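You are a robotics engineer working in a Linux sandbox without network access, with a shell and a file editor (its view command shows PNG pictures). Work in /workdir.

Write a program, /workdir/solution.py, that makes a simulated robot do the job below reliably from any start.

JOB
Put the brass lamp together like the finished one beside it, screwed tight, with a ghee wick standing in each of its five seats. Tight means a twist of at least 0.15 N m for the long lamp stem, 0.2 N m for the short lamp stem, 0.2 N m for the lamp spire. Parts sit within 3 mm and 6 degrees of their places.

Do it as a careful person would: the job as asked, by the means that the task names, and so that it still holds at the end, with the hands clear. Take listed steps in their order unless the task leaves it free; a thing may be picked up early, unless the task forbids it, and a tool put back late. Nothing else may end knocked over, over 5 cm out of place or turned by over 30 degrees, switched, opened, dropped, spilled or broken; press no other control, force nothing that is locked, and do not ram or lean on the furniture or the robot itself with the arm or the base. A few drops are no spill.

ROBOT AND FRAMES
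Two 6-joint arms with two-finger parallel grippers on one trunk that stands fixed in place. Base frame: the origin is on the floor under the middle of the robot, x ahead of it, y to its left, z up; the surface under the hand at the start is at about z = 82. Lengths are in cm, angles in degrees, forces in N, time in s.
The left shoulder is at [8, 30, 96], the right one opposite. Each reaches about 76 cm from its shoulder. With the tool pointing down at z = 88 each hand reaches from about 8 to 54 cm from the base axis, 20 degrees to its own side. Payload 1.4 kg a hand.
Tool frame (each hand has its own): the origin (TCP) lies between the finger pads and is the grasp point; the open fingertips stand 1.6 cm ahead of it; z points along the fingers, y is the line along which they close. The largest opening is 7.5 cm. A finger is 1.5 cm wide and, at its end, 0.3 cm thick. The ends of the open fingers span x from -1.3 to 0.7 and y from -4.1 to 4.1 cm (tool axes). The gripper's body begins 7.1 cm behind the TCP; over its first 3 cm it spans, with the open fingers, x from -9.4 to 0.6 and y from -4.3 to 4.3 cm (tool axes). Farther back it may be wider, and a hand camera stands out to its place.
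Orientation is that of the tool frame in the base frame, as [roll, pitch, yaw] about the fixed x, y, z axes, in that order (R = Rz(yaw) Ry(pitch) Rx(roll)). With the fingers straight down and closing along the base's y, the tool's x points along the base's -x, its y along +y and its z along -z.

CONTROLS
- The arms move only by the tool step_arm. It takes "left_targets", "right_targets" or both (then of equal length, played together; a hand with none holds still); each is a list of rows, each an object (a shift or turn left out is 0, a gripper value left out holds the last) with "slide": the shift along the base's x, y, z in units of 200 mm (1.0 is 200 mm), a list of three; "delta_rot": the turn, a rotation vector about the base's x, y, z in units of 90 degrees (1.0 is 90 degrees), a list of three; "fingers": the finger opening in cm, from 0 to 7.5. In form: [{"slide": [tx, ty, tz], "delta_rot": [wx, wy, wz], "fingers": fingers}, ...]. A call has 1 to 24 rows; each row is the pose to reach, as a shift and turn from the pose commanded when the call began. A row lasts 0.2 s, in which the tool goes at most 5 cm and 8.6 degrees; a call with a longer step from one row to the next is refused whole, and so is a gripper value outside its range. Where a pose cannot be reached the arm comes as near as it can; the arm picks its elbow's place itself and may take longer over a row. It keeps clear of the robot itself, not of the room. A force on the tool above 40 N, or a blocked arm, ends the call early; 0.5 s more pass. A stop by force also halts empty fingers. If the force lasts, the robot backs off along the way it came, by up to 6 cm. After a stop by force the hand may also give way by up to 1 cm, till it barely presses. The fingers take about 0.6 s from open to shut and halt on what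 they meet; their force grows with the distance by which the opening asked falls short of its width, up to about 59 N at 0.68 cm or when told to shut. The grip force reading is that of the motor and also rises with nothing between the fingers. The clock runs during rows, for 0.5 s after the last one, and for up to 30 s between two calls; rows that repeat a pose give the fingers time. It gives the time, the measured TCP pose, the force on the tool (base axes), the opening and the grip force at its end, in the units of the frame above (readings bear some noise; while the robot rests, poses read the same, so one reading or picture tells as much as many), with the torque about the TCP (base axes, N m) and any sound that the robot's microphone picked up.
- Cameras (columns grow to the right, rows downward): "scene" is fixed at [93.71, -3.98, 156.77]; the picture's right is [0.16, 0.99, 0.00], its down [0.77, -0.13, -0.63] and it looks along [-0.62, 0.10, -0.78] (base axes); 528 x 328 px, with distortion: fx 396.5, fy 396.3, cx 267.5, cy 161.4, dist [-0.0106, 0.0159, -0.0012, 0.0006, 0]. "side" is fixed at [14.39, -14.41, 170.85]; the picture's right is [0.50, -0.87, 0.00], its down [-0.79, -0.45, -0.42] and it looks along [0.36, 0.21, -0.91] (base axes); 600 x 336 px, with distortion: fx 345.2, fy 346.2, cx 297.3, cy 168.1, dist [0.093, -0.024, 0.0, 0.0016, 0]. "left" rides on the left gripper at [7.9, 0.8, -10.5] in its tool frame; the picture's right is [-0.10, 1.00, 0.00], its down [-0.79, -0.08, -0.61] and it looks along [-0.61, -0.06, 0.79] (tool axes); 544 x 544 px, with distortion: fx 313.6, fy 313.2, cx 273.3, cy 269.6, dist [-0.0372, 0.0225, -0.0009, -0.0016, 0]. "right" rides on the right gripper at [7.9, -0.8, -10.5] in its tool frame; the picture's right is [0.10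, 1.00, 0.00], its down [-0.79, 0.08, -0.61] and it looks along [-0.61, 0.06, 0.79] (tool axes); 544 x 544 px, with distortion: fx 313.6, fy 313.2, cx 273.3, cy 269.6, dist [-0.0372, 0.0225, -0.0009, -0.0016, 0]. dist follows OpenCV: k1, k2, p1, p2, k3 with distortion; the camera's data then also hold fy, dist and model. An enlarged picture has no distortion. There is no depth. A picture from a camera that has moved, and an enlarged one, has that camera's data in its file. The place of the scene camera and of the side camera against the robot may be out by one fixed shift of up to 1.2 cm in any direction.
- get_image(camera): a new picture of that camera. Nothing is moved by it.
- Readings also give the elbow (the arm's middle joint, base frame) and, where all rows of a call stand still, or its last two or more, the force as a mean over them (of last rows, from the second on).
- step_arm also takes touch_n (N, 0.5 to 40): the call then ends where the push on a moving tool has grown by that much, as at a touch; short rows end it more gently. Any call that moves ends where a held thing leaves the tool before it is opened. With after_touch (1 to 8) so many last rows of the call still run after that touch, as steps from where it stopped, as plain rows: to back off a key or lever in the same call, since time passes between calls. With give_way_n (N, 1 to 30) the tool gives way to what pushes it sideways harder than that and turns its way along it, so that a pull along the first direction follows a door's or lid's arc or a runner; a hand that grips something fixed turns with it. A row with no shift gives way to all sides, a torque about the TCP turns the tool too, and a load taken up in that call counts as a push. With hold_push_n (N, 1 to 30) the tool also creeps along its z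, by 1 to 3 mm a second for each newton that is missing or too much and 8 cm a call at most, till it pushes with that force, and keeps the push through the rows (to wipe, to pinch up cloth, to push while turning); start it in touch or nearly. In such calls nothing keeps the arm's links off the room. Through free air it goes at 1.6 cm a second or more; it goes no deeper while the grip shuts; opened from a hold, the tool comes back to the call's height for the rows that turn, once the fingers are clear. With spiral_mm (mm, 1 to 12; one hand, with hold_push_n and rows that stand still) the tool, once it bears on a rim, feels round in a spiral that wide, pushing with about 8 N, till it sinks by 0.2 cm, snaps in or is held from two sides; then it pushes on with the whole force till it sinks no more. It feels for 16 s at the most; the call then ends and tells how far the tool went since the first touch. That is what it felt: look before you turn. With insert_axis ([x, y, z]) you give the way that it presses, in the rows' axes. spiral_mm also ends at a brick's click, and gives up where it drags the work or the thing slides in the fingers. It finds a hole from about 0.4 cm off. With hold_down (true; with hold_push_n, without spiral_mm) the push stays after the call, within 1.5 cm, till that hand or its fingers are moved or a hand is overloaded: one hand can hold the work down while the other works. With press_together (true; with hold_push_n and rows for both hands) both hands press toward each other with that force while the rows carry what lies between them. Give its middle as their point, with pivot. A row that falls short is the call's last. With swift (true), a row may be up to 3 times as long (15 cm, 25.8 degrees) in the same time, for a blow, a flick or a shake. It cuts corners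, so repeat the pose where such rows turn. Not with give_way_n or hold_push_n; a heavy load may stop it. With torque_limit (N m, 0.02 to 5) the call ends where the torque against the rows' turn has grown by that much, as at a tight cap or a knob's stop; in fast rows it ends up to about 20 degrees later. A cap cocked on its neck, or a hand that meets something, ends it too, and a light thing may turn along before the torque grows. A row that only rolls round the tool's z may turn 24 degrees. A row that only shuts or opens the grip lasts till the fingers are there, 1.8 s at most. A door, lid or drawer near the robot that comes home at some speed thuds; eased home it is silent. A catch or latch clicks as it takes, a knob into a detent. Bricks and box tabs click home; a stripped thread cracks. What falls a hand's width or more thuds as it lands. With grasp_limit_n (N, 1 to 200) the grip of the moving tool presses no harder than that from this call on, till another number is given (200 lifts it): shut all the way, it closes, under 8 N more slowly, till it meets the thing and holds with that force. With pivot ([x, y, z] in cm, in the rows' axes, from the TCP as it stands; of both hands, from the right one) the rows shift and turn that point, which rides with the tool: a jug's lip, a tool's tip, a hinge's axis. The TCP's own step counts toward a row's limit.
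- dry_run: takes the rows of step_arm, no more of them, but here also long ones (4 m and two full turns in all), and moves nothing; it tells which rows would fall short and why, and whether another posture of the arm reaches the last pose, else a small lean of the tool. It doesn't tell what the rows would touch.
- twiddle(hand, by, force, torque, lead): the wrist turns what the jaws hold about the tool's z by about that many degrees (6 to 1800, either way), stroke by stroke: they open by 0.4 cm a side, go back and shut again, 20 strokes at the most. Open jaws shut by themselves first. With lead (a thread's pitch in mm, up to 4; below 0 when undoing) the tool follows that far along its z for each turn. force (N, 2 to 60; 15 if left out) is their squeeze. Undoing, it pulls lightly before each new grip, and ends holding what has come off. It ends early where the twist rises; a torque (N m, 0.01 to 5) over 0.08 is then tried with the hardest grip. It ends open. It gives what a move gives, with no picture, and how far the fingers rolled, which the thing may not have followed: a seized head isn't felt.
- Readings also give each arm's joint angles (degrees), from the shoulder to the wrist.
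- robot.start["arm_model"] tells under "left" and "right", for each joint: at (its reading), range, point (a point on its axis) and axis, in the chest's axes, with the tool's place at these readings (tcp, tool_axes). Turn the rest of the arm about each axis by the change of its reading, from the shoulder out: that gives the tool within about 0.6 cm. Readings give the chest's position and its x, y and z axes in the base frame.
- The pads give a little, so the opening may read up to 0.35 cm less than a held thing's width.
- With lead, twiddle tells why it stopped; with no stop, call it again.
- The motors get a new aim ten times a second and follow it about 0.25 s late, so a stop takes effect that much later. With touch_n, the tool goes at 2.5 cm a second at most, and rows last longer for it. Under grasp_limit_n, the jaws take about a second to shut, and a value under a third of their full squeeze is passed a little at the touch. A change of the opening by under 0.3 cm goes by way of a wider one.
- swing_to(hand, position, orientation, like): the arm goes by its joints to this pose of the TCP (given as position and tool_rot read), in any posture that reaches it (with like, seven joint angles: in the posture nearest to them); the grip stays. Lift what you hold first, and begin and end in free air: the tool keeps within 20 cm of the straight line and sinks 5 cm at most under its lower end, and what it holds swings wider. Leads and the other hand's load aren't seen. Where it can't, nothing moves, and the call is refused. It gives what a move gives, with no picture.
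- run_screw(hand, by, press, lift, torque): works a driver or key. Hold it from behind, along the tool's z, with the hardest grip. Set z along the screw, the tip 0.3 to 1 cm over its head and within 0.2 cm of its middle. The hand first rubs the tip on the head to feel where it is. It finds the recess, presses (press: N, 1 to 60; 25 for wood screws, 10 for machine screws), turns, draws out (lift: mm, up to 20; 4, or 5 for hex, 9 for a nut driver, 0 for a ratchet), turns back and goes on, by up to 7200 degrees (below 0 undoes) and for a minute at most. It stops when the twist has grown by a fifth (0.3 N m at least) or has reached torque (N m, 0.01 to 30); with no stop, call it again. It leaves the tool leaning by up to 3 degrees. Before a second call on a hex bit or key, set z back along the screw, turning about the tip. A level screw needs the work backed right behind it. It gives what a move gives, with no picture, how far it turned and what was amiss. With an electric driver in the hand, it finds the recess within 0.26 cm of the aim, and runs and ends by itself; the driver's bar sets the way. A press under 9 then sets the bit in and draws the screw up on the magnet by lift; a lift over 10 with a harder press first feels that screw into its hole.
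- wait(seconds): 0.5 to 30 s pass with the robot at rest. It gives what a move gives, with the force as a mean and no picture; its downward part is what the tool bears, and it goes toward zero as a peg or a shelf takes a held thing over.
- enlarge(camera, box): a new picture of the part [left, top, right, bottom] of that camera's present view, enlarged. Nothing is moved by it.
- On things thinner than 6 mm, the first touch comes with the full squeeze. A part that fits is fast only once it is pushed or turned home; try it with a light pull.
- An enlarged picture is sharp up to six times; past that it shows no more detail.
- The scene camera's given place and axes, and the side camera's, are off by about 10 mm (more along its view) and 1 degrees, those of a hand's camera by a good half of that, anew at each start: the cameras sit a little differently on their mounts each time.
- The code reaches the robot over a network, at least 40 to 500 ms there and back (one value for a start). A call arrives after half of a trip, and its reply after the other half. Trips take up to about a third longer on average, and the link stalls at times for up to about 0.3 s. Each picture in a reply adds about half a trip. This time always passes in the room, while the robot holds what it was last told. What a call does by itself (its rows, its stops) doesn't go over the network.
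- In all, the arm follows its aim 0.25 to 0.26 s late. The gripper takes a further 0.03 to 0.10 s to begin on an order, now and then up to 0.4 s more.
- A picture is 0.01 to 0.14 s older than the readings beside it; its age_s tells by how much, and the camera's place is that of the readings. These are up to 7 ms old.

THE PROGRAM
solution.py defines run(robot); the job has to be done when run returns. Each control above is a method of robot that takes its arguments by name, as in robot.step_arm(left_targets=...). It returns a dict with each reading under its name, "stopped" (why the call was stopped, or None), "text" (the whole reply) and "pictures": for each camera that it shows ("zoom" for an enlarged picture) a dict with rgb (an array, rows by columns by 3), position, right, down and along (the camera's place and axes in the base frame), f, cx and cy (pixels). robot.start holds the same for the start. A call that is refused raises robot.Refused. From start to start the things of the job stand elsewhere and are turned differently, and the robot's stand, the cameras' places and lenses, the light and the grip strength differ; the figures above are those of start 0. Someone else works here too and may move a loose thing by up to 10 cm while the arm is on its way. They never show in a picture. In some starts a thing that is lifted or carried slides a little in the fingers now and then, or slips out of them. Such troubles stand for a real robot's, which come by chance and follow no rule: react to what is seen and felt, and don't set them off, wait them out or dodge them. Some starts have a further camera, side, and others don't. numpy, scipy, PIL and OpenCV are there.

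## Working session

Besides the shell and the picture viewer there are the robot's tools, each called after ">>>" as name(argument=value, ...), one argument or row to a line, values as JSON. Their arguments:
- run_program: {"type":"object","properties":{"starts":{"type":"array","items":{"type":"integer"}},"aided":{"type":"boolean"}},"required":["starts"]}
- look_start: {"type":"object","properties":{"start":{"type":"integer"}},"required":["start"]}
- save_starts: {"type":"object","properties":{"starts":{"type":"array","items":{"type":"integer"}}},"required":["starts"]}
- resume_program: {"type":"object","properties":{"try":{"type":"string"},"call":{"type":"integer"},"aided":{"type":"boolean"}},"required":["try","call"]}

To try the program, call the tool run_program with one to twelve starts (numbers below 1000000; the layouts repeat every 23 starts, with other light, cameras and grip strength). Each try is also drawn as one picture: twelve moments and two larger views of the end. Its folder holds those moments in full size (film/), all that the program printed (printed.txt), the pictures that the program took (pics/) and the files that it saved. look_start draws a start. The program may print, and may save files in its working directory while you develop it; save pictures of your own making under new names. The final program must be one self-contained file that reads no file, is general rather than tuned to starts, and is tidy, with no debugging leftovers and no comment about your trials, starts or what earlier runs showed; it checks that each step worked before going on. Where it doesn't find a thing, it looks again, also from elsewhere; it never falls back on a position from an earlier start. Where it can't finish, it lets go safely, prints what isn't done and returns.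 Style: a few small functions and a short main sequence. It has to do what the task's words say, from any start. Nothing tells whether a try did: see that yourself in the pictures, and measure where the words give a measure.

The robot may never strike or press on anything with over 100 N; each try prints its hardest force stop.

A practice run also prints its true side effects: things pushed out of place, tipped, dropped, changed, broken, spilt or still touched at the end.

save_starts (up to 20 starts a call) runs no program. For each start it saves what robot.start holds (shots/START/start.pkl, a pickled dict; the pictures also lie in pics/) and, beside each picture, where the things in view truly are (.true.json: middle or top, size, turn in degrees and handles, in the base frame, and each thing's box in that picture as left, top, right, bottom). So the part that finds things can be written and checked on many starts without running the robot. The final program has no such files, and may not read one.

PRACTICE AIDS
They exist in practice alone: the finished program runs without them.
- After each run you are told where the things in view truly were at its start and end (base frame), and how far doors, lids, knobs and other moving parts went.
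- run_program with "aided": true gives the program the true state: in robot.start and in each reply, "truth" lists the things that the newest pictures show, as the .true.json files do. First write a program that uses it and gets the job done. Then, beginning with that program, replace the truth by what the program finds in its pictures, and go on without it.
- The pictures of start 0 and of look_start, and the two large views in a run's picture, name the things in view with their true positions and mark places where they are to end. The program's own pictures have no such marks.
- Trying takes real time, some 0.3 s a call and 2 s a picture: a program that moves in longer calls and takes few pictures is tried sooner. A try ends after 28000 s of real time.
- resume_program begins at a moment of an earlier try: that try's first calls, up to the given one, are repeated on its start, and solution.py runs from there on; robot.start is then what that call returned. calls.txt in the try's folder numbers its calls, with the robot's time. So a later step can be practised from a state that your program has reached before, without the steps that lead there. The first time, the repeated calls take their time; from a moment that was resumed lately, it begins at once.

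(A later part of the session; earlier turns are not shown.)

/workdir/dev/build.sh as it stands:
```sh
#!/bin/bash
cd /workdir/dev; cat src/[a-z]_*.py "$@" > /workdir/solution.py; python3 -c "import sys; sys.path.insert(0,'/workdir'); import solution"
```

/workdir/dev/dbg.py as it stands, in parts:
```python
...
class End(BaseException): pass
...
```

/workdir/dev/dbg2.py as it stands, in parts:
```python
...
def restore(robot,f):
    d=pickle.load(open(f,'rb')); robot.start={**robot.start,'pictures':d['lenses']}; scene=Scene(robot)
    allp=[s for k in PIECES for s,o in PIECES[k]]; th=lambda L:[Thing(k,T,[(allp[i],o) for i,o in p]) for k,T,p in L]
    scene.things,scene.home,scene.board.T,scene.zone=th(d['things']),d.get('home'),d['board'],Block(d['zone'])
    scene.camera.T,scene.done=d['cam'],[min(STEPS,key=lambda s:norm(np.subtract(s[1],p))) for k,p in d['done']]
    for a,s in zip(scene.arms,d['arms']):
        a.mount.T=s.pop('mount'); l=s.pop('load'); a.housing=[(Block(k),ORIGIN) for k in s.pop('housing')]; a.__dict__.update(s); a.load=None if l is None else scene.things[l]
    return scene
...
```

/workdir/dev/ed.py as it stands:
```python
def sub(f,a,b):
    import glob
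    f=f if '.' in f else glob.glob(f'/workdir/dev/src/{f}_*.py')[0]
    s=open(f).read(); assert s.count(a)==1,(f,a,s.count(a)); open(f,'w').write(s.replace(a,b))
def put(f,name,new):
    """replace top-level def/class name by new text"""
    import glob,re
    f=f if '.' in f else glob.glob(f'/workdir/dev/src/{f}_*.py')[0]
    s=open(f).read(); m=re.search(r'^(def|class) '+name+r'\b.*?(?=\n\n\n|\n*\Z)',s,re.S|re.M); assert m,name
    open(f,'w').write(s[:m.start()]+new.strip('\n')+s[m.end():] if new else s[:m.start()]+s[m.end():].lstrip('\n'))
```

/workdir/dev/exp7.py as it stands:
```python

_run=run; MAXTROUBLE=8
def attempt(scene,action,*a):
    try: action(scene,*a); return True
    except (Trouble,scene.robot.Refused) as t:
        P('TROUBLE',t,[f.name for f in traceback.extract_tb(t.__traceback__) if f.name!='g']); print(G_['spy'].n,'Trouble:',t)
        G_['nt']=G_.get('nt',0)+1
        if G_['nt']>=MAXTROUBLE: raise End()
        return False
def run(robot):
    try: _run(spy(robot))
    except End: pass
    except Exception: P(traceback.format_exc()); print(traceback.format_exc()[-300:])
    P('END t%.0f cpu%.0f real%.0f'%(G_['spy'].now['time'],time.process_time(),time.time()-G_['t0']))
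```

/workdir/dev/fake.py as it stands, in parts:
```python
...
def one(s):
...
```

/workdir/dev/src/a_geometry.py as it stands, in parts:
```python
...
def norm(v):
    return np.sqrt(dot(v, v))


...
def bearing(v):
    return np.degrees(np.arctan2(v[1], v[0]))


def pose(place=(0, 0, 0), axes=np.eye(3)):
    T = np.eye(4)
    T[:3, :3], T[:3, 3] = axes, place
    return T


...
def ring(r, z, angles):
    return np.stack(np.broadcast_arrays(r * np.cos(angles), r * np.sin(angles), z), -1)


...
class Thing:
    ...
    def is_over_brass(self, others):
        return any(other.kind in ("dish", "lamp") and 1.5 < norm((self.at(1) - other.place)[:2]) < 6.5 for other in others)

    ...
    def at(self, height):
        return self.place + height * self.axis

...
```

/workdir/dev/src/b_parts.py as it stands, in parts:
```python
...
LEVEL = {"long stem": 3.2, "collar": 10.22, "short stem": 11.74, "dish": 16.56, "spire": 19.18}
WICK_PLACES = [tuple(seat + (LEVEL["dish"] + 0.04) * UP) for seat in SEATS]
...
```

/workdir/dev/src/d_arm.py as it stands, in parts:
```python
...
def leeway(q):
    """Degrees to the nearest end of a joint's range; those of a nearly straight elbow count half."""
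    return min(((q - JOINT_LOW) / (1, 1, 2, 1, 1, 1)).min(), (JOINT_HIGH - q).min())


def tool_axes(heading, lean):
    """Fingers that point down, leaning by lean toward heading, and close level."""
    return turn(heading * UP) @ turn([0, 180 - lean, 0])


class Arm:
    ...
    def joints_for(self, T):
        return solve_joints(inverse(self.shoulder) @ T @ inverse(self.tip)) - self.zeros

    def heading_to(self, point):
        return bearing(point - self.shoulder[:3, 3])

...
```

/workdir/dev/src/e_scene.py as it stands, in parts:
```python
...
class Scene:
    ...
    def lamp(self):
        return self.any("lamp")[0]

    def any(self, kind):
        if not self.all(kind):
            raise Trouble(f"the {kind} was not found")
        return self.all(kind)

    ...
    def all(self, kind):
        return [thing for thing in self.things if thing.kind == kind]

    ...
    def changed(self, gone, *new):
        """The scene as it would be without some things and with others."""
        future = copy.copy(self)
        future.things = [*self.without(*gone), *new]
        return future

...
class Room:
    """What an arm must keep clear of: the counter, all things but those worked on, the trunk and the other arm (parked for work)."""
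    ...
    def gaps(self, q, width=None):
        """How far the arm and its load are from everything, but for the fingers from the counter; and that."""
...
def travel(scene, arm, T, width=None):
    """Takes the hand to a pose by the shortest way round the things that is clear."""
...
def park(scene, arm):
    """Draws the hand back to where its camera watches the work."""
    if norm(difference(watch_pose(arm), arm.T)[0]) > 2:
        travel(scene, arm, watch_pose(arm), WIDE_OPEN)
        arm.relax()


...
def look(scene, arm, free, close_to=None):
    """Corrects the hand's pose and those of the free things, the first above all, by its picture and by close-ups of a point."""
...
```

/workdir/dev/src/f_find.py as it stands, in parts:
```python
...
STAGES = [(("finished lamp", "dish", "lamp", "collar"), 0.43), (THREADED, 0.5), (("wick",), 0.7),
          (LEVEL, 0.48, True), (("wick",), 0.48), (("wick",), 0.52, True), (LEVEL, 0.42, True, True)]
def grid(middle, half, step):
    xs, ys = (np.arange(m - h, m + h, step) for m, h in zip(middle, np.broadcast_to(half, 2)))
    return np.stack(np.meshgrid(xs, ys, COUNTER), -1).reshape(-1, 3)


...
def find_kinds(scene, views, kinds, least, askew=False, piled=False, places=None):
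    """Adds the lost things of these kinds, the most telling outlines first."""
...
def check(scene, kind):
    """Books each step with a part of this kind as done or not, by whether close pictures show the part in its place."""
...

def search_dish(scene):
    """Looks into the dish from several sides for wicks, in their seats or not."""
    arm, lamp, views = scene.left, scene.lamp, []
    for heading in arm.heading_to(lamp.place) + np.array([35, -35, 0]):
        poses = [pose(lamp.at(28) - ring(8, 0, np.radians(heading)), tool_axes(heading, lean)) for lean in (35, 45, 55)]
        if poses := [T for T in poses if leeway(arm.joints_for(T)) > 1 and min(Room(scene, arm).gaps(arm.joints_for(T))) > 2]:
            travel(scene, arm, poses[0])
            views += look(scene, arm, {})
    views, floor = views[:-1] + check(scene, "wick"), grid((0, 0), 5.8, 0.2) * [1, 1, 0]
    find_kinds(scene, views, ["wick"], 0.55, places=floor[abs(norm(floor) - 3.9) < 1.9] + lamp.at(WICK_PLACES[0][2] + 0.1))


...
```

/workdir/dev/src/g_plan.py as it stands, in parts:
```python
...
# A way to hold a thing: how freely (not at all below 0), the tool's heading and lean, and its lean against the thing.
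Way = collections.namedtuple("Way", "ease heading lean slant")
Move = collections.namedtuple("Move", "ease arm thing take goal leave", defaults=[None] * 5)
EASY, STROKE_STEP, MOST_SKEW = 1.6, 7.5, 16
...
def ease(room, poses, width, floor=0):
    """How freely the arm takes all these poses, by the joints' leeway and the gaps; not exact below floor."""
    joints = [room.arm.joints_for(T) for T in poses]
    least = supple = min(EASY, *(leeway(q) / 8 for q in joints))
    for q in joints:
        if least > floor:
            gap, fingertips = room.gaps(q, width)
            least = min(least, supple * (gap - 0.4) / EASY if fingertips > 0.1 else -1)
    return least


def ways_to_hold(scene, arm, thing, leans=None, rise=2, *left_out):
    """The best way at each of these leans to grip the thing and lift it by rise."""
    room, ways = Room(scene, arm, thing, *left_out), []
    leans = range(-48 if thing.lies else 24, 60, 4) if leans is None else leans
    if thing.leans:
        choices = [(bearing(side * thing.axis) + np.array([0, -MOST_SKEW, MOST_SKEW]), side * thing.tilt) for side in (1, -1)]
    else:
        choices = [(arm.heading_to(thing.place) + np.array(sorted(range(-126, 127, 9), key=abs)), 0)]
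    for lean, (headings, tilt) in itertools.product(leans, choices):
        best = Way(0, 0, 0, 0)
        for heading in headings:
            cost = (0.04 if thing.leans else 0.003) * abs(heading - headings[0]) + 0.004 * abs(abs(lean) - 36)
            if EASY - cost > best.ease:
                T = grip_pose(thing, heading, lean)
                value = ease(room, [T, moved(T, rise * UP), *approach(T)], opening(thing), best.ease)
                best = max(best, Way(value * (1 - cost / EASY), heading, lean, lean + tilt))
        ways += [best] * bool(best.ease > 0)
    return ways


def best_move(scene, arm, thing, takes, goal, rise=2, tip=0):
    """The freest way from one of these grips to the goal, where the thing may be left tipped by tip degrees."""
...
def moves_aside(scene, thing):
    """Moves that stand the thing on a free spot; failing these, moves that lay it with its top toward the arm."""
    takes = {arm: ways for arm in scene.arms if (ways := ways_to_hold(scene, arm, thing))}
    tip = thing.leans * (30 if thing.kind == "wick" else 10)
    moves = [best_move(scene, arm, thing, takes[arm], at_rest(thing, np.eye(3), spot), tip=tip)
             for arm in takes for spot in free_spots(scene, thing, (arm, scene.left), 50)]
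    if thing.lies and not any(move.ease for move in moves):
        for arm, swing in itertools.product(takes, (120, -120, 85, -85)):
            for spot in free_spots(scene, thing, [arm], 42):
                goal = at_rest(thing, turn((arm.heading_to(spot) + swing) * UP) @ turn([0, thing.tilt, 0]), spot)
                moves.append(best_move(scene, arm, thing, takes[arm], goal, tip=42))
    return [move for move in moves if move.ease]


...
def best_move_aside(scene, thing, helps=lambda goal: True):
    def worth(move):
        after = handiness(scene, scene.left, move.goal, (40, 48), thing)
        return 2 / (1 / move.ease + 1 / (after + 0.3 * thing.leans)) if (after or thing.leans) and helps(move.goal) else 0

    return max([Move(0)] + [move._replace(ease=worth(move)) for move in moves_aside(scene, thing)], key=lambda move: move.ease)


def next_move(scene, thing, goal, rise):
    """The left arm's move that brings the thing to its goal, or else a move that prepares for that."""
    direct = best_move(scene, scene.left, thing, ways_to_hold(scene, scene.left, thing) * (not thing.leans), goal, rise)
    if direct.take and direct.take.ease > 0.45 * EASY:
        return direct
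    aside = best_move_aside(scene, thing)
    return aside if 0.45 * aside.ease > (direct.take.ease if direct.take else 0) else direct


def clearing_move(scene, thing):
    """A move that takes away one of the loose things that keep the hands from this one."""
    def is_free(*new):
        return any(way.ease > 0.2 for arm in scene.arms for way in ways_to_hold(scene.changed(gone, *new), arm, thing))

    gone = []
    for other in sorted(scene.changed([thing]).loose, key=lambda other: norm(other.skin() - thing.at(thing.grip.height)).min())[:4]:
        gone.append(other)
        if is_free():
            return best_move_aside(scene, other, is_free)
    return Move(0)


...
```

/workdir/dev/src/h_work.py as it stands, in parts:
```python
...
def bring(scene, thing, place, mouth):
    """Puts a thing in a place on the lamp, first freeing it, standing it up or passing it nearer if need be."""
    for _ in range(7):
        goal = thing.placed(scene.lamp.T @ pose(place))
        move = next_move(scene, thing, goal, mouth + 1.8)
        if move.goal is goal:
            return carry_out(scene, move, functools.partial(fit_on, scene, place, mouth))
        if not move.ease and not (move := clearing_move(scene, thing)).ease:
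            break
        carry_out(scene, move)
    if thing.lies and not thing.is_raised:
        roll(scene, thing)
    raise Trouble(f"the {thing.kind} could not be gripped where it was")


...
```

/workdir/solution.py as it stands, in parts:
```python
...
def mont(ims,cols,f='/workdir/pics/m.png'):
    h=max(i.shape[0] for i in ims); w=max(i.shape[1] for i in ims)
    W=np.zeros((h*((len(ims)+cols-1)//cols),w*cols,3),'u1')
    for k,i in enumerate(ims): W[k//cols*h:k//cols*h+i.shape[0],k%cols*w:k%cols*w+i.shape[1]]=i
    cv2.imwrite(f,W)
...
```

View /workdir/pics/m2.png

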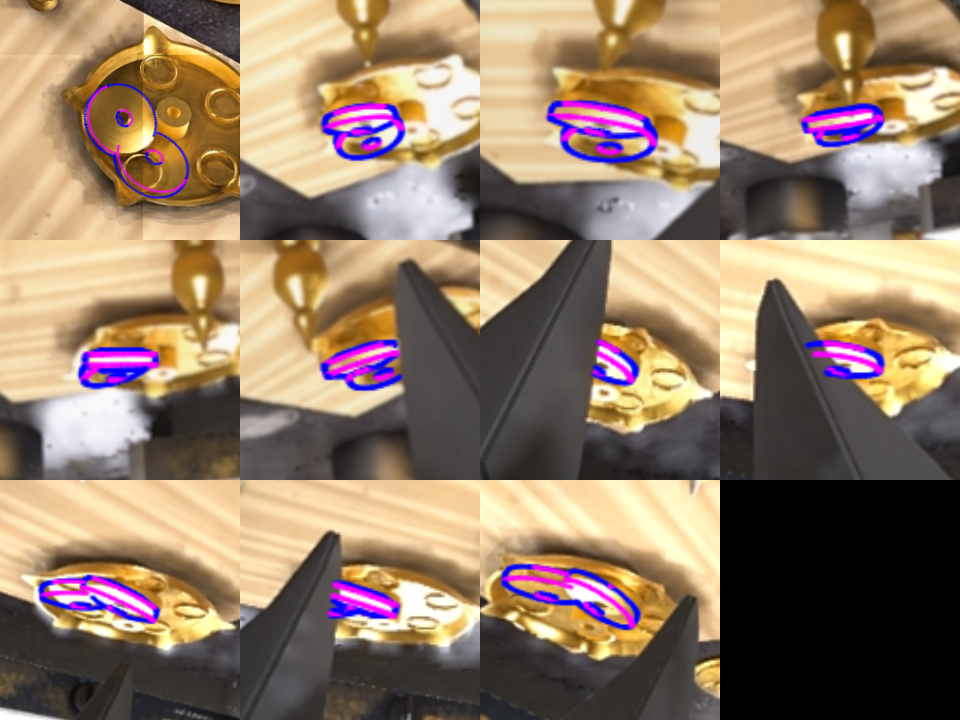

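```bash
cd /workdir/dev && cat exp8.py; python3 - <<'E'
from ed import *
put('f','search_dish','''def views_into(scene, arm, point, back, leans):
    """The hand's pictures of a point from above it and so far back, from several sides."""
    views = []
    for heading in arm.heading_to(point) + np.array([35, -35, 0]):
        poses = [pose(point + ring(-back, 11, np.radians(heading)), tool_axes(heading, lean)) for lean in leans]
        if poses := [T for T in poses if leeway(arm.joints_for(T)) > 1 and min(Room(scene, arm).gaps(arm.joints_for(T))) > 2]:
            travel(scene, arm, poses[0])
            views += look(scene, arm, {})
    return views


def search_dish(scene):
    """Looks into the mounted dish for wicks, in their seats or not."""
    level, floor = WICK_PLACES[0][2] + 0.1, grid((0, 0), 5.8, 0.2) * [1, 1, 0]
    views = views_into(scene, scene.left, scene.lamp.at(level - 0.3), 8, (35, 45, 55))[:-1] + check(scene, "wick")
    find_kinds(scene, views, ["wick"], 0.55, places=floor[abs(norm(floor) - 3.9) < 1.9] + scene.lamp.at(level))


def search_loose_dish(scene, dish, overview):
    arm = min(scene.arms, key=lambda arm: norm(dish.place - arm.shoulder[:3, 3]))
    find_kinds(scene, [overview, *views_into(scene, arm, dish.at(-1), 0, (0, 10, 20, 30, 40))], *STAGES[-1])
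    park(scene, arm)
''')
sub('f','''        search_dish(scene)
''','''        search_dish(scene)
    elif set(scene.lost) & set(LEVEL) and scene.all("dish"):
        search_loose_dish(scene, scene.all("dish")[0], overview)
''')
E
```

```text
def run(robot):
    def go(slides,rot=(0,0,0)):
        n=int(max(norm(np.array(slides,float))/3,norm(np.array(rot,float))/6))+1
        r=robot.step_arm(right_targets=[{'slide':[x*(i+1)/n/20 for x in slides],'delta_rot':[x*(i+1)/n/90 for x in rot]} for i in range(n)])
        print(n,slides,rot,r['right_position'],r['right_tool_rot'],r['right_joint angles'],[l[56:] for l in r['text'].split('\n') if 'reach' in l])
    go((0,0,20)); go((0,0,0),(0,-45,0)); go((39,0,0)); go((0,0,0)); go((-12,0,0)); go((-1,0,0))
    go((0,0,0),(0,90,0)); go((0,0,0)); go((0,0,0),(0,-20,0))
    for i in range(14): go((2,0,0))
    go((-20,0,0))
```

```bash
cd /workdir/dev && grep -l restore exp*.py; cat exp6.py | head -30; sed -n 290,296p ../runs/025_start101/calls.txt | cut -c1-150
```

```text
exp3.py
exp6.py

def run(robot):
    robot=spy(robot,240); scene=restore(robot,'/workdir/runs/014_start20/state240.pkl'); a=scene.left
    try:
        for kind in list(LEVEL)[2:]: mount(scene,kind)
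        for k in range(5): set_wick(scene)
    except Exception: P(traceback.format_exc()); print(traceback.format_exc()[-300:])
290 568.9 s step_arm
291 572.9 s step_arm
292 573.7 s step_arm
293 573.8 s enlarge
294 574.0 s enlarge
295 574.2 s enlarge
296 574.3 s enlarge
```

```bash
cd /workdir/dev && cat > res.sh <<'E'
#!/bin/bash
# res.sh run state call stop_at_done
cat > exp10.py <<X

_Scene=Scene; _spy=spy; _join=join
def spy(robot): return _spy(robot,$3)
def Scene(robot):
    global Scene
    Scene=_Scene; sc=restore(robot,'/workdir/runs/$1/state$2.pkl')
    for a in sc.arms:
        a.has_moved=True
        if $2!=$3:
            a.aim,a.lift=a.q,0
            if a.load: sc.things.remove(a.load); a.load=None
    return sc
def join(sc,*a):
    _join(sc,*a)
    if len(sc.done)>=$4: raise End()
MAXTROUBLE=${5:-3}
X
./build.sh dbg.py dbg2.py exp7.py exp10.py
E
chmod +x res.sh; ./res.sh 025_start101 284 292 2
```

```text
(no output)
```

>>> resume_program(
  try="025_start101",
  call=292,
  aided=true,
)

```text
start 101: the program ran to its end; ended at 770 s after 108 calls; force stops 0; side effects: none; picture: runs/026_start101/film.png
truly, at the start (base frame, cm): lamp foot middle [54.7, 23.3, 84.2], turned 128.0 degrees; lamp collar middle [52.5, -9.0, 83.6], turned -90.0 degrees; oil dish middle [55.9, 2.8, 84.2], turned -70.0 degrees; ghee wick middle [40.9, 19.4, 83.6], turned -98.0 degrees; ghee wick middle [34.9, 6.0, 83.1], turned 91.0 degrees; ghee wick middle [34.7, -0.8, 83.6], turned -51.0 degrees; ghee wick middle [41.0, -9.1, 84.5], turned -62.0 degrees; ghee wick middle [42.4, -16.9, 82.8], turned -26.0 degrees; long lamp stem middle [61.5, -9.8, 87.7], turned -90.0 degrees; short lamp stem middle [40.1, 28.0, 86.3], turned -175.0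 degrees; lamp spire middle [42.5, 7.9, 86.4], turned -96.0 degrees; finished brass lamp middle [49.5, 43.2, 95.1], turned -115.0 degrees; onion middle [53.0, -48.0, 85.9], turned -90.0 degrees; ginger root middle [46.0, -54.0, 83.4], turned -10.0 degrees; garlic bulb middle [56.0, -55.0, 84.6], turned -50.0 degrees; lamp board middle [51.5, -1.0, 82.4], turned -90.0 degrees
truly, at the end (base frame, cm): lamp foot middle [52.6, 21.7, 84.2], turned -42.0 degrees; lamp collar middle [52.6, 21.6, 93.0], turned -18.0 degrees; oil dish middle [56.1, 3.0, 84.2], turned -66.0 degrees; ghee wick middle [40.9, 19.4, 83.6], turned -98.0 degrees; ghee wick middle [34.9, 6.0, 83.1], turned 91.0 degrees; ghee wick middle [34.7, -0.8, 83.6], turned -51.0 degrees; ghee wick middle [41.0, -9.1, 84.5], turned -62.0 degrees; ghee wick middle [42.4, -16.9, 82.8], turned -26.0 degrees; long lamp stem middle [52.6, 21.7, 90.1], turned 167.0 degrees; short lamp stem middle [40.1, 28.0, 86.3], turned -175.0 degrees; lamp spire middle [42.5, 7.9, 86.4], turned -96.0 degrees; finished brass lamp middle [49.5, 43.2, 95.1], turned -115.0 degrees; lamp board middle [51.5, -1.0, 82.4], turned -90.0 degrees; right burner knob middle [76.6, 10.9, 87.3], turned to 0.0 degrees (shut 0.0, open 180.0); lighter button middle [81.7, 26.8, 91.6], slid to -0.0 (shut 0.0, open 1.4); left burner knob middle [76.6, 42.0, 87.3], turned to 0.0 degrees (shut 0.0, open 180.0)
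truly, parts that move: right burner knob turns from 0 (shut) to 180 (open) degrees: 0 at the start, 0 to 0 on the way, 0 at the end; left store cupboard door turns from 0 (shut) to 108 (open) degrees: 0 at the start, 0 to 0 on the way, 0 at the end; lighter button slides from 0 (shut) to 14 (open) mm: -0 at the start, -0 to -0 on the way, -0 at the end; left burner knob turns from 0 (shut) to 180 (open) degrees: 0 at the start, 0 to 0 on the way, 0 at the end; right store cupboard door turns from 0 (shut) to 108 (open) degrees: 0 at the start, 0 to 0 on the way, 0 at the end
```

```bash
cd /workdir/dev && grep -v "^     [dlfsw]" ../runs/026_start101/log.txt | cut -c1-210 | head -32; python3 - <<'E'
import sys; sys.path.insert(0,'/workdir')
from solution import *
import glob
f=sorted(glob.glob('/workdir/runs/026_start101/look*.jpg'))
mont([cv2.imread(x)[60:400,100:444] for x in f[:8]],4)
E
```

```text
[292] survey 
[327]  look l tip 0.46 0.4
[329]  look l tip 0.41 0.7
[331]  look l tip 0.51 0.4
[333]   -> survey 11 views lost [] done 1 
     colla m54 [55.84  1.19 83.95] tilt11 e[ 2.47  0.53 -0.02] dt-2
[333] STATE mount t669 cpu53 real106
[333] mount collar
[333] STATE move t669 cpu56 real109
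[333] carry_out collar right take[ 0.06 32.16 32.   32.  ] leave[ 1.58 22.27 32.   32.  ] to [ 52.98 -10.46  82.9 ] tilt0
[335]  look r tip 0.26 0.1 | colla m84 d0.10 [55.76  1.18 84.02] tilt12.0 e[2.41 0.51 0.05] dt-1
[337]  look r tip 0.38 0.5 | colla m75 d0.20 [55.59  1.25 84.08] tilt13.0 e[2.24 0.58 0.11] dt-0
[339]  look r tip 0.61 0.6 | colla m96 d0.03 [55.57  1.23 84.06] tilt12.2 e[2.22 0.57 0.1 ] dt-1
[344]   -> grip w5.16 f55.7 at[-0.49  0.38  1.05]
[345]   -> pick_up w5.16 short[-0.05 -1.33 -0.03 -0.27 -0.01 -0.12] sag[ 0.   -0.77 -0.46 -0.69 -0.3   0.  ] [55.53  0.83 86.37] e[2.08 0.63 0.21] dt-0
[345] put_down 
[347]  look r tip 0.45 0.3 | colla m81 d0.46 [ 52.95 -10.43  84.64] tilt6.4 e[2.23 0.46 0.09] dt-1 hold[-0.59  0.01  1.12] trim[0. 0. 0. 0. 0. 0.] sag-1.2
[349]  look r tip 0.35 0.3 | colla m81 d0.23 [ 52.86 -10.79  83.57] tilt8.3 e[2.27 0.43 0.11] dt-1 hold[-0.62  0.    1.17] trim[0. 0. 0. 0. 0. 0.] sag-1.0
[354]  look r tip 0.24 0.3 | colla m97 d0.13 [ 53.06 -10.38  82.9 ] tilt0.0 e[2.36 0.52 0.05] dt0
[354] STATE move t709 cpu63 real142
[354] carry_out collar left take[  1.58 -42.26  40.    40.  ] leave[  1.58 -10.29  40.    40.  ] to [55.26 22.24 92.22] tilt0
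[358]  look l tip 0.78 0.5 | colla m93 d0.17 [ 53.01 -10.54  82.86] tilt0.0 e[2.31 0.36 0.01] dt0
[360]  look l tip 0.75 0.3 | colla m91 d0.06 [ 52.99 -10.51  82.9 ] tilt0.0 e[2.29 0.39 0.05] dt0
[362]  look l tip 0.60 0.4 | colla m96 d0.15 [ 52.97 -10.37  82.96] tilt0.0 e[2.27 0.53 0.11] dt0
[365]   -> grip w5.27 f56.5 at[0.03 0.03 0.9 ]
[366]   -> pick_up w5.27 short[-0.06 -1.87  0.42 -0.75  0.09 -0.01] sag[-0.   -0.83 -0.51 -1.13 -0.05 -0.02] [ 52.85 -10.27  84.64] e[2.26 0.52 0.29] dt-0
[366] STATE fit t731 cpu66 real158
[366] fit_on [ 0.    0.   10.22] 2.68
[370]  look l tip 0.38 0.7 | colla m51/61/87 d0.32 [55.28 22.43 96.72] tilt0.5 e[ 2.68  0.63 -0.03] dt1 | lamp m71/68/94 d0.03 [55.23 22.25 82.  ] tilt0.0 e[2.63 0.55 0.  ] dt0 hold[-0.17 -0.05  1.18] trim[0. 0
[378]  look l tip 0.27 0.6 | colla m62/65/92 d0.19 [55.31 22.48 95.24] tilt0.3 e[ 2.71  0.59 -0.01] dt0 | lamp m68/65/95 d0.00 [55.23 22.25 82.  ] tilt0.0 e[2.63 0.55 0.  ] dt0 hold[-0.18 -0.02  1.14] trim[-0.0
[386]  look l tip 0.29 0.6 | colla m63/69/94 d0.04 [55.26 22.21 95.32] tilt0.0 e[ 2.66  0.61 -0.03] dt0 | lamp m69/65/95 d0.01 [55.23 22.24 82.  ] tilt0.0 e[2.63 0.54 0.  ] dt0 hold[-0.16 -0.02  1.13] trim[-0.0
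[390]  look l tip 0.26 0.6 | colla m91/70/96 d0.05 [55.27 22.19 94.22] tilt1.0 e[ 2.68  0.58 -0.03] dt-0 | lamp m66/63/95 d0.01 [55.23 22.23 82.  ] tilt0.0 e[2.63 0.53 0.  ] dt0 hold[-0.13 -0.02  1.  ] trim[-0.
```

View /workdir/pics/m.png

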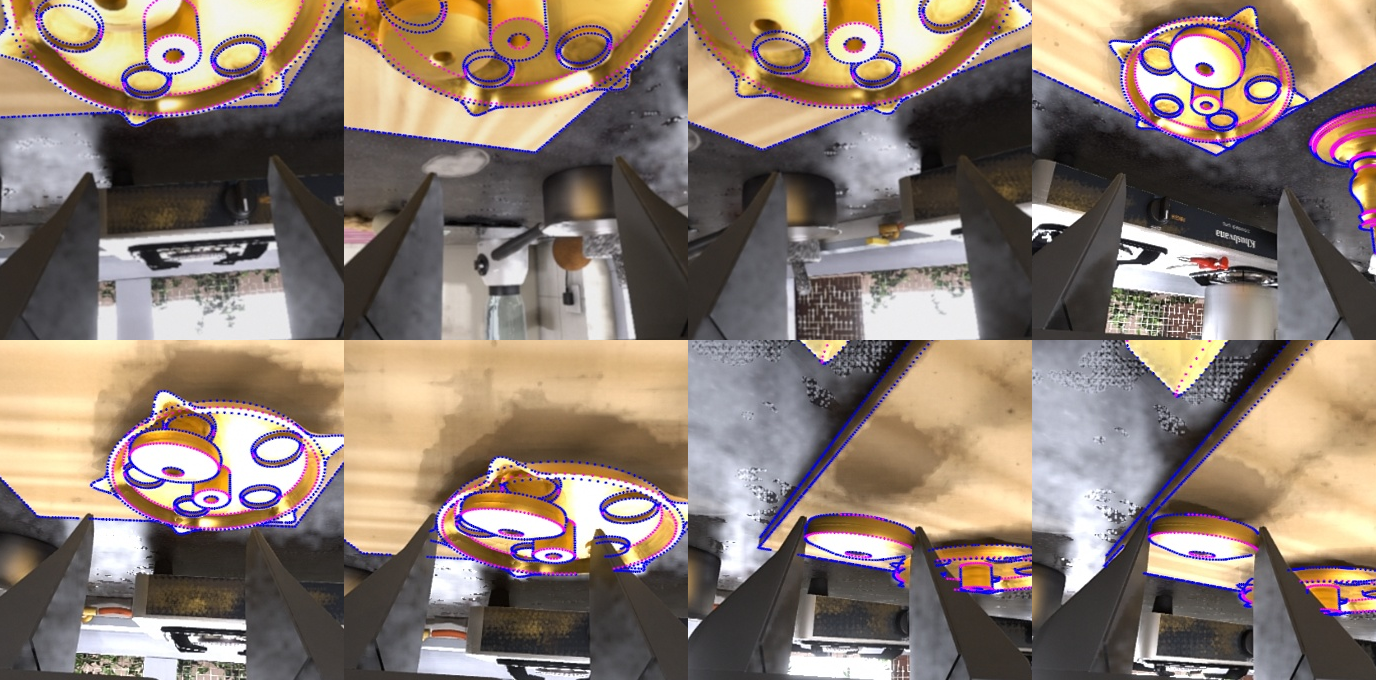

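```bash
cd /workdir/dev && python3 - <<'E'
from ed import *
sub('f','dish.at(-1), 0, (0,','dish.at(-1), 3, (0,')
sub('g','supple * (gap - 0.4) / EASY if','supple * max(gap - 0.4, (gap - 0.1) / 10) / EASY if')
sub('g','''    gone = []
    for other in sorted(scene.changed([thing]).loose, key=''','''    gone, others = [], [other for other in scene.loose if other is not thing and not thing.is_over_brass([other])]
    for other in sorted(others, key=''')
put('g','next_move','''def next_move(scene, thing, goal, rise):
    """The left arm's move that brings the thing to its goal, or else a move that prepares for that."""
    move = best_move(scene, scene.left, thing, ways_to_hold(scene, scene.left, thing) * (not thing.leans), goal, rise)
    if move.take.ease < 0.45 * EASY and move.take.ease < 0.45 * (aside := best_move_aside(scene, thing)).ease:
        move = aside
    if move.take.ease < 0.1 and (clearing := clearing_move(scene, thing)).take.ease > move.take.ease:
        move = clearing
    return move
''')
sub('g','''Way = collections.namedtuple("Way", "ease heading lean slant")
Move = collections.namedtuple("Move", "ease arm thing take goal leave", defaults=[None] * 5)''','''Way = collections.namedtuple("Way", "ease heading lean slant", defaults=[0] * 4)
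Move = collections.namedtuple("Move", "ease arm thing take goal leave", defaults=[0, None, None, Way(), None, Way()])''')
s=open('src/g_plan.py').read().replace('Move(0)','Move()').replace('Way(0, 0, 0, 0)','Way()'); open('src/g_plan.py','w').write(s)
sub('h','if not move.ease and not (move := clearing_move(scene, thing)).ease:','if not move.ease:')
E
for s in 49 51 114; do echo == $s; grep -B9 "TROUBLE the wick is not" ../runs/025_start$s/log.txt | cut -c1-230; done
```

```text
== 49
[1235]  look l tip 0.20 0.5 | wick m73/66/65 d0.10 [ 49.43  31.58 100.  ] tilt2.0 e[-0.76  1.02  0.01] dt-0 | lamp m67/73/73 d0.00 [53.04 28.72 82.  ] tilt0.0 e[-0.76  1.12  0.  ] dt0 hold[ 0.   -0.05  0.55] trim[ 0.07 -0.28 -0.04
[1239]  look l tip 0.07 0.3 | wick m57/92/83 d0.08 [49.49 31.55 99.31] tilt1.4 e[-0.78  1.06  0.02] dt1 | lamp m64/73/74 d0.01 [53.04 28.72 82.  ] tilt0.0 e[-0.76  1.12  0.  ] dt0 hold[ 0.03 -0.03  0.54] trim[ 0.07 -0.28 -0.04  0.
[1245]  look l tip 0.23 0.5 | lamp m62/72/70 d0.02 [53.06 28.73 82.  ] tilt0.0 e[-0.74  1.13  0.  ] dt0
[1245] STATE wick t2538 cpu780 real2976
[1245] set_wick 
[1245] STATE move t2538 cpu780 real2976
[1245] carry_out wick left take[  1.55 -52.32  48.    48.  ] leave[ 1.27 29.7  48.   48.  ] to [49.23 26.15 99.22] tilt0
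[1247]  look l tip 0.44 0.4 | wick m87 d0.28 [ 45.3  -20.48  82.1 ] tilt0.0 e[-0.9   0.72  0.11] dt0
[1249]  look l tip 0.16 0.1 | wick m1 d0.88 [ 45.61 -19.67  81.97] tilt0.0 e[ 1.81 -3.97 -0.12] dt0
[1249] TROUBLE the wick is not where it was expected ['attempt', 'assemble', 'set_wick', 'bring', 'carry_out', 'pick_up', 'reach_for', 'look', 'look']
== 51
[756]   -> grip w2.9 f58.9 at[ 0.33 -0.    0.11]
[759]   -> stroke 0.33 lamp [] | foot [([54.6, 19.9, 84.2], 24.0, 0, 82.0)]
[761] find_yaw 65
[764]  look l tip 0.19 0.6
[764]   -> find_yaw 67 dish [([54.8, 19.2, 99.8], 14.0, 0, 98.5)]
[764] STATE move t1426 cpu338 real1784
[764] carry_out wick left take[  1.57 -31.91  44.    44.  ] leave[ 0.58 -6.92 44.   44.  ] to [55.93 22.95 99.22] tilt0
[766]  look l tip 0.15 0.5 | wick m99 d0.06 [38.7   8.79 82.02] tilt0.0 e[-0.3  -1.31  0.03] dt0
[768]  look l tip 0.13 0.3 | wick m3 d0.94 [37.81  8.93 81.75] tilt0.0 e[-1.49 -6.77 -0.24] dt0
[768] TROUBLE the wick is not where it was expected ['attempt', 'assemble', 'set_wick', 'bring', 'carry_out', 'pick_up', 'reach_for', 'look', 'look']
== 114
[814]  look l tip 0.13 0.4 | wick m80/91/78 d0.10 [47.09 18.55 99.77] tilt0.3 e[-0.9  -0.76  0.08] dt-1 | lamp m68/73/70 d0.00 [50.19 15.08 82.  ] tilt0.0 e[-0.91 -0.72  0.  ] dt0 hold[-0.15 -0.07  0.87] trim[-0.19 -0.17 -0.48  0.
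[818]  look l tip 0.14 0.3 | wick m87/81/77 d0.14 [47.22 18.5  99.32] tilt0.5 e[-0.88 -0.72  0.03] dt-0 | lamp m71/72/70 d0.01 [50.19 15.08 82.  ] tilt0.0 e[-0.91 -0.72  0.  ] dt0 hold[-0.15 -0.08  0.81] trim[-0.19 -0.17 -0.48  0.
[824]  look l tip 0.17 0.4 | lamp m71/70/66 d0.03 [50.17 15.09 82.  ] tilt0.0 e[-0.93 -0.71  0.  ] dt0
[824] STATE wick t1353 cpu349 real1771
[824] set_wick 
[824] STATE move t1353 cpu351 real1773
[824] carry_out wick right take[ 1.6  -6.81 36.   36.  ] leave[ 1.6  35.31 36.   36.  ] to [37.65 -8.88 82.9 ] tilt0
[828]  look r tip 0.11 0.2 | wick m92 d0.11 [ 49.79 -36.34  82.03] tilt0.0 e[-0.71 -0.94  0.04] dt0
[830]  look r tip 0.12 0.2 | wick m26 d1.35 [ 51.04 -35.84  82.17] tilt0.0 e[ 2.74 -5.34  0.18] dt0
[830] TROUBLE the wick is not where it was expected ['attempt', 'assemble', 'set_wick', 'bring', 'carry_out', 'pick_up', 'reach_for', 'look', 'look']
```

```bash
cd /workdir/dev && ./build.sh dbg.py; head -30 drop.py | cut -c1-200; time OMP_NUM_THREADS=1 python3 fake.py 3 6 12 22 16 4 | cut -c1-330; time OMP_NUM_THREADS=1 timeout 420 python3 drop.py | cut -c1-200
```

```text
# can the planner recover a dropped part?
import sys; sys.path.insert(0,'/workdir')
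from fake import *
def scene_for(seed):
    rng=np.random.default_rng(seed); s=seed%23; s=s+(s==3); w=t8.world(s); r=Fake(w.robot.start); sc=Scene(r)
    sc.things,sc.board,sc.zone,sc.home=w.things,w.board,w.zone,w.lamp.place.copy()
    for a in sc.arms: leave_start(sc,a); park(sc,a)
    i=[0,2,4,5+rng.integers(5)][seed%4]
    for k,p in STEPS[:i]: sc.things.remove(sc.all(k)[0]); sc.book((k,p),True)
    kind,place=STEPS[i]; t=sc.all(kind)[0]; p0=t.at(2)
    while 1:
        spot=p0+rng.uniform(0,1)**1.5*(sc.lamp.place-p0)+rng.normal(0,4,3); spot[2]=sc.ground(spot)
        t.T=at_rest(t,turn(rng.uniform(0,360)*UP)@turn([0,[x for x in TILTS[kind] if x>50][-rng.integers(2)],0]),spot).T
        if spot[0]>sc.board.place[0]-20 and cKDTree(np.vstack([o.skin() for o in sc.without(t)])).query(t.skin())[0].min()>.25 and not overlaps(t,sc.without(t)): break
    return sc,t,place
def one(seed):
    O.clear(); sc,t,place=scene_for(seed); t0=time.process_time(); p=t.at(t.grip.height)
    near=min(sc.without(t),key=lambda o:cKDTree(o.skin()[:,:2]).query(p[:2])[0])
    o=f'{seed} {t.kind} at{p[:2].round(0)} off{[round((bearing(t.axis)-a.heading_to(p)+180)%360-180) for a in sc.arms]} r{[round(norm((p-a.shoulder[:3,3])[:2])) for a in sc.arms]} near {near.kind} {cK
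    try:
        if t.kind=='wick': place=sc.to_do[0][1]; sc.lamp.T=pose(sc.lamp.place,turn((sc.left.heading_to(sc.lamp.place)+120-bearing(place))*UP))
        for k in range(4):
            try: S.bring(sc,t,resting_place(t.kind,np.array(place)),.5); res='OK'; break
            except Trouble as e:
                if k==3 or 'gripped' not in str(e): raise
    except Trouble as e: res='FAIL '+str(e)[-24:]
    return f'{res} {o} '+' '.join(O)+f' cpu{time.process_time()-t0:.0f}'
if __name__=='__main__':
    for o in Pool(2).imap(one,[int(x) for x in sys.argv[1:]] or range(80)): print(o,flush=True)
3: rollr-136Dl60e0.5 !!the long stem could not be gripped where it was ['mount', 'bring'] rollr-136Dl45e1.3 !!the long stem could not be gripped where it was ['mount', 'bring'] coR36* loR48>44(0.4)/0.7* loL44>-48/0.3* loL36 [40 68] coL36 shL40 [40 112] diL36 spL44 [48 120] wiL48/0.6 [T48 68] wiL48/0.6 wiL48 wiL52 wiL44>-44(0.7)/
6: spR44>-40(0.4)* loR44* loL48 [40 120] coR36* coL44(0.9) shL36 [40 120] diL48 spL44 [56 120] wiL56/0.7 [T48 98] wiL48/0.6 wiL56 wiL52 wiL48/0.6 OK [0.29 0.31] d25.5 b6.5 t462 cpu29
12: spL36* loR-36>52(0.6)* loL36 [40 120] coL44(0.7) shL36 [40 120] diL36 spL40 [40 120] wiL44/0.6 [T40 75] wiL48/0.6 wiL48 wiL52 wiL48>-40/1.0* wiL44/0.6 OK [-0.03  0.16] d22.1 b5.6 t460 cpu28
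22: loR36* loL36 [32 120] coL48(0.9) shL36 [40 75] diL36 spL48 [48 120] wiL48/0.5 [T48 60] wiL44/0.6 wiL48 wiR36* wiL44 wiL44>-44(0.0)/0.3* wiL56/0.6 OK [0.2  0.38] d21.3 b8.6 t460 cpu23
16: loL52(0.7) [40 52] coL36 shL40 [40 112] diL36 spL44 [48 120] wiL56/0.7 [T48 75] wiL48/0.6 wiL48 wiL48 wiR48* wiL52/0.6 OK [0.03 0.  ] d20.8 b7.4 t404 cpu18
4: loR36* loL36 [40 98] coL48(0.9) shL36 [40 120] diL36 spL40 [40 120] wiL56/0.8 [T40 98] wiL52/0.6 wiL48 wiL24* wiL48 wiR48>-40/1.0* wiL40/0.6 OK [0.3  0.24] d26.2 b7.2 t460 cpu24
real	1m29.503s
user	2m42.754s
sys	0m0.483s
multiprocessing.pool.RemoteTraceback: 
"""
Traceback (most recent call last):
  File "/workdir/dev/drop.py", line 17, in one
    O.clear(); sc,t,place=scene_for(seed); t0=time.process_time(); p=t.at(t.grip.height)
                          ~~~~~~~~~^^^^^^
  File "/workdir/dev/drop.py", line 14, in scene_for
    if spot[0]>sc.board.place[0]-20 and cKDTree(np.vstack([o.skin() for o in sc.without(t)])).query(t.skin())[0].min()>.25 and not overlaps(t,sc.without(t)): break
                                                                                                                                   ~~~~~~~~^^^^^^^^^^^^^^^^^
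TypeError: overlaps() missing 1 required positional argument: 'piled'
"""

The above exception was the direct cause of the following exception:

Traceback (most recent call last):
  File "/workdir/dev/drop.py", line 29, in <module>
    for o in Pool(2).imap(one,[int(x) for x in sys.argv[1:]] or range(80)): print(o,flush=True)
             ~~~~~~~~~~~~^^^^^^^^^^^^^^^^^^^^^^^^^^^^^^^^^^^^^^^^^^^^^^^^^
TypeError: overlaps() missing 1 required positional argument: 'piled'

real	0m2.513s
user	0m4.453s
sys	0m0.069s
```

```bash
cd /workdir/dev && sed -i 's/overlaps(t,sc.without(t))/overlaps(t,sc.without(t),False)/' drop.py; cat > t34.py <<'E'
from fake import *
_c=S.clearing_move
def c(sc,t):
    m=_c(sc,t); print('clear',t.place,t.tilt,bearing(t.axis),m.ease,[(o.kind,o.place) for o in sc.loose])
    for a in sc.arms: print(a.name,np.array(ways_to_hold(sc,a,t)))
    for m_ in moves_aside(sc,t): print(m_.arm.name,round(m_.ease,2),np.array(m_.take),np.array(m_.leave))
    return m
S.clearing_move=c
print(one(22))
E
python3 t34.py | cut -c1-200
```

```text
clear [ 30.48 -11.44  83.55] 117.0 159.0 0 [('wick', array([ 30.48, -11.44,  83.55]))]
left [[   0.02  175.    -24.     93.  ]
 [   0.1   175.    -20.     97.  ]
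 [   0.11  175.    -16.    101.  ]
 [   0.08  175.    -12.    105.  ]
 [   0.01  175.     -8.    109.  ]
 [   0.41  -37.     12.   -105.  ]
 [   1.37  -21.     16.   -101.  ]
 [   1.54  -21.     20.    -97.  ]
 [   1.55  -21.     24.    -93.  ]
 [   1.46  -21.     28.    -89.  ]
 [   0.73  -37.     32.    -85.  ]
 [   0.22  -37.     36.    -81.  ]
 [   0.02  -37.     40.    -77.  ]
 [   0.01  -37.     44.    -73.  ]
 [   0.01  -37.     48.    -69.  ]
 [   0.    -37.     52.    -65.  ]]
right [[   0.    143.    -28.     89.  ]
 [   0.05  -37.    -28.   -145.  ]
 [   0.07  143.    -24.     93.  ]
 [   0.21  -37.    -24.   -141.  ]
 [   0.44  159.    -20.     97.  ]
 [   0.36  -37.    -20.   -137.  ]
 [   1.07  159.    -16.    101.  ]
 [   0.49  -37.    -16.   -133.  ]
 [   1.4   159.    -12.    105.  ]
 [   0.6   -37.    -12.   -129.  ]
 [   1.14  159.     -8.    109.  ]
 [   0.89  -21.     -8.   -125.  ]
 [   0.87  159.     -4.    113.  ]
 [   1.18  -21.     -4.   -121.  ]
 [   0.82  143.      0.    117.  ]
 [   1.45  -21.      0.   -117.  ]
 [   0.82  143.      4.    121.  ]
 [   1.47  -21.      4.   -113.  ]
 [   0.73  143.      8.    125.  ]
 [   1.49  -21.      8.   -109.  ]
 [   0.63  143.     12.    129.  ]
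 [   1.5   -21.     12.   -105.  ]
 [   0.5   143.     16.    133.  ]
 [   1.52  -21.     16.   -101.  ]
 [   0.31  143.     20.    137.  ]
 [   1.54  -21.     20.    -97.  ]
 [   0.05  143.     24.    141.  ]
 [   1.55  -21.     24.    -93.  ]
 [   1.55  -21.     28.    -89.  ]
 [   0.71  -21.     32.    -85.  ]
 [   0.13  -37.     36.    -81.  ]]
left 0.01 [  0.01 -37.    44.   -73.  ] [   0.26 -172.2   -44.    -44.  ]
left 0.01 [  0.01 -37.    44.   -73.  ] [   0.26 -168.43  -44.    -44.  ]
left 0.01 [  0.01 -37.    44.   -73.  ] [   0.27 -157.18  -44.    -44.  ]
left 0.01 [  0.01 -37.    44.   -73.  ] [   0.26 -164.06  -44.    -44.  ]
left 0.01 [  0.01 -37.    44.   -73.  ] [   0.26 -161.56  -44.    -44.  ]
left 0.01 [  0.01 -37.    44.   -73.  ] [   0.26 -159.12  -44.    -44.  ]
left 0.0 [  0.01 -37.    48.   -69.  ] [   0.27 -152.45  -40.    -40.  ]
left 0.0 [  0. -37.  52. -65.] [   0.98 -147.54  -36.    -36.  ]
22: loR36* loL36 [32 120] coL48(0.9) shL36 [40 75] diL36 spL48 [48 120] wiL48/0.5 [T48 60] wiL44/0.6 wiL48 wiR36* wiL44 wiL44>-44(0.0)/0.3* wiL56/0.6 OK [0.2  0.38] d21.3 b8.6 t460 cpu23
```

```bash
cd /workdir/dev && python3 - <<'E'
from ed import *
sub('g','not any(move.ease for move in moves)','not any(move.ease > 0.2 for move in moves)')
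E
./build.sh dbg.py; OMP_NUM_THREADS=1 python3 fake.py 22 1 | cut -c1-330; time OMP_NUM_THREADS=1 timeout 500 python3 drop.py > drop.out; grep -c ^OK drop.out; grep -v ^OK drop.out | cut -c1-250; grep "^OK.*\((0\.[01])\|/0\.[01]\)" drop.out | cut -c1-200
```

```text
22: loR36* loL36 [32 120] coL48(0.9) shL36 [40 75] diL36 spL48 [48 120] wiL48/0.5 [T48 60] wiL44/0.6 wiL48 wiR36* wiL44 wiR28>28* wiL48>-40/1.0* wiL56/0.6 OK [0.2  0.38] d21.3 b8.6 t492 cpu52
1: loL40 [40 120] coL32 shL36 [40 112] diL36 spL44 [40 120] wiL56/0.7 [T40 90] wiL44/0.6 wiL52 wiL52 wiR24>24* wiR48>-40/1.0* wiL40/0.6 OK [0.19 0.17] d23.0 b10.2 t444 cpu47
9
FAIL  be gripped where it was 4 long stem at[46. 12.] off[3, -67] r[44, 58] near lamp 1.3 L7 loL36>36(0.0)/1.0* loL36>36(1.0)/1.0* loL36>36(1.0)/1.0* loL36>36(1.0)/1.0* loL36>36(1.0)/1.0* loL36>36(1.0)/1.0* loL36>36(1.0)/1.0* rolll-4Dl30e1.6 loL36>36
FAIL  be gripped where it was 7 wick at[53.  8.] off[-20, -84] r[52, 60] near lamp 1.9 L10 rollr-176Dl40e1.3 rolll-136sl30e1.6 rolll-136sl30e1.6 rolll-136sl30e1.6 cpu25
FAIL g stem lies out of reach 8 long stem at[ 67. -20.] off[132, 83] r[79, 61] near dish 10.0 L41 rollr-178Dl35e1.4 cpu2multiprocessing.pool.RemoteTraceback: 
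"""
Traceback (most recent call last):
  File "/workdir/dev/drop.py", line 23, in one
    try: S.bring(sc,t,resting_place(t.kind,np.array(place)),.5); res='OK'; break
         ~~~~~~~^^^^^^^^^^^^^^^^^^^^^^^^^^^^^^^^^^^^^^^^^^^^^^^
  File "/workdir/solution.py", line 1562, in bring
    carry_out(scene, move)
    ~~~~~~~~~^^^^^^^^^^^^^
  File "/workdir/dev/fake.py", line 30, in co
    O.append(f'{m.thing.kind[:2]}{m.arm.name[0].upper()}{m.take.lean}'+(f'>{m.leave.lean}' if m.thing.lies else '')+(f'({m.take.ease:.1f})' if m.take.ease<1 else '')+(f'/{m.leave.ease:.1f}' if m.leave.ease<1 else '')+('' if a else '*')); _co(sc,m,*a)
                                                                                                                                                                                                                                              ~~~^^^^^^^^^
  File "/workdir/solution.py", line 1534, in carry_out
    pick_up(scene, move.arm, move.thing, move.take)
    ~~~~~~~^^^^^^^^^^^^^^^^^^^^^^^^^^^^^^^^^^^^^^^^
  File "/workdir/solution.py", line 1440, in pick_up
    reach_for(scene, arm, thing, way.heading, way.lean)
    ~~~~~~~~~^^^^^^^^^^^^^^^^^^^^^^^^^^^^^^^^^^^^^^^^^^
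  File "/workdir/solution.py", line 1416, in reach_for
    travel(scene, arm, stand_off(grip_pose(thing, heading, lean), 2.2), opening(thing))
    ~~~~~~^^^^^^^^^^^^^^^^^^^^^^^^^^^^^^^^^^^^^^^^^^^^^^^^^^^^^^^^^^^^^^^^^^^^^^^^^^^^^
  File "/workdir/solution.py", line 848, in travel
    return arm.follow(np.repeat(way, 2, axis=0)[1:], pace=0.7 if arm.load else 1, width=width)
           ~~~~~~~~~~^^^^^^^^^^^^^^^^^^^^^^^^^^^^^^^^^^^^^^^^^^^^^^^^^^^^^^^^^^^^^^^^^^^^^^^^^
  File "/workdir/solution.py", line 671, in follow
    self.send(aims[1:] + aims[-1:] * rest, **options)
    ~~~~~~~~~^^^^^^^^^^^^^^^^^^^^^^^^^^^^^^^^^^^^^^^^
  File "/workdir/solution.py", line 655, in send
    reply = self.robot.step_arm(**{self.name + "_targets": rows}, **options)
  File "/workdir/dev/fake.py", line 15, in step_arm
    assert norm(d[0])<=5 and norm(d[1])<=8.6,d
           ^^^^^^^^^^^^^^^^^^^^^^^^^^^^^^^^^
AssertionError: (array([ 0.6 ,  0.46, -0.76]), array([-2.49,  8.11, -1.62]))
"""

The above exception was the direct cause of the following exception:

Traceback (most recent call last):
  File "/workdir/dev/drop.py", line 29, in <module>
    for o in Pool(2).imap(one,[int(x) for x in sys.argv[1:]] or range(80)): print(o,flush=True)
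             ~~~~~~~~~~~~^^^^^^^^^^^^^^^^^^^^^^^^^^^^^^^^^^^^^^^^^^^^^^^^^
AssertionError: (array([ 0.6 ,  0.46, -0.76]), array([-2.49,  8.11, -1.62]))

real	5m29.919s
user	10m41.236s
sys	0m0.298s
```

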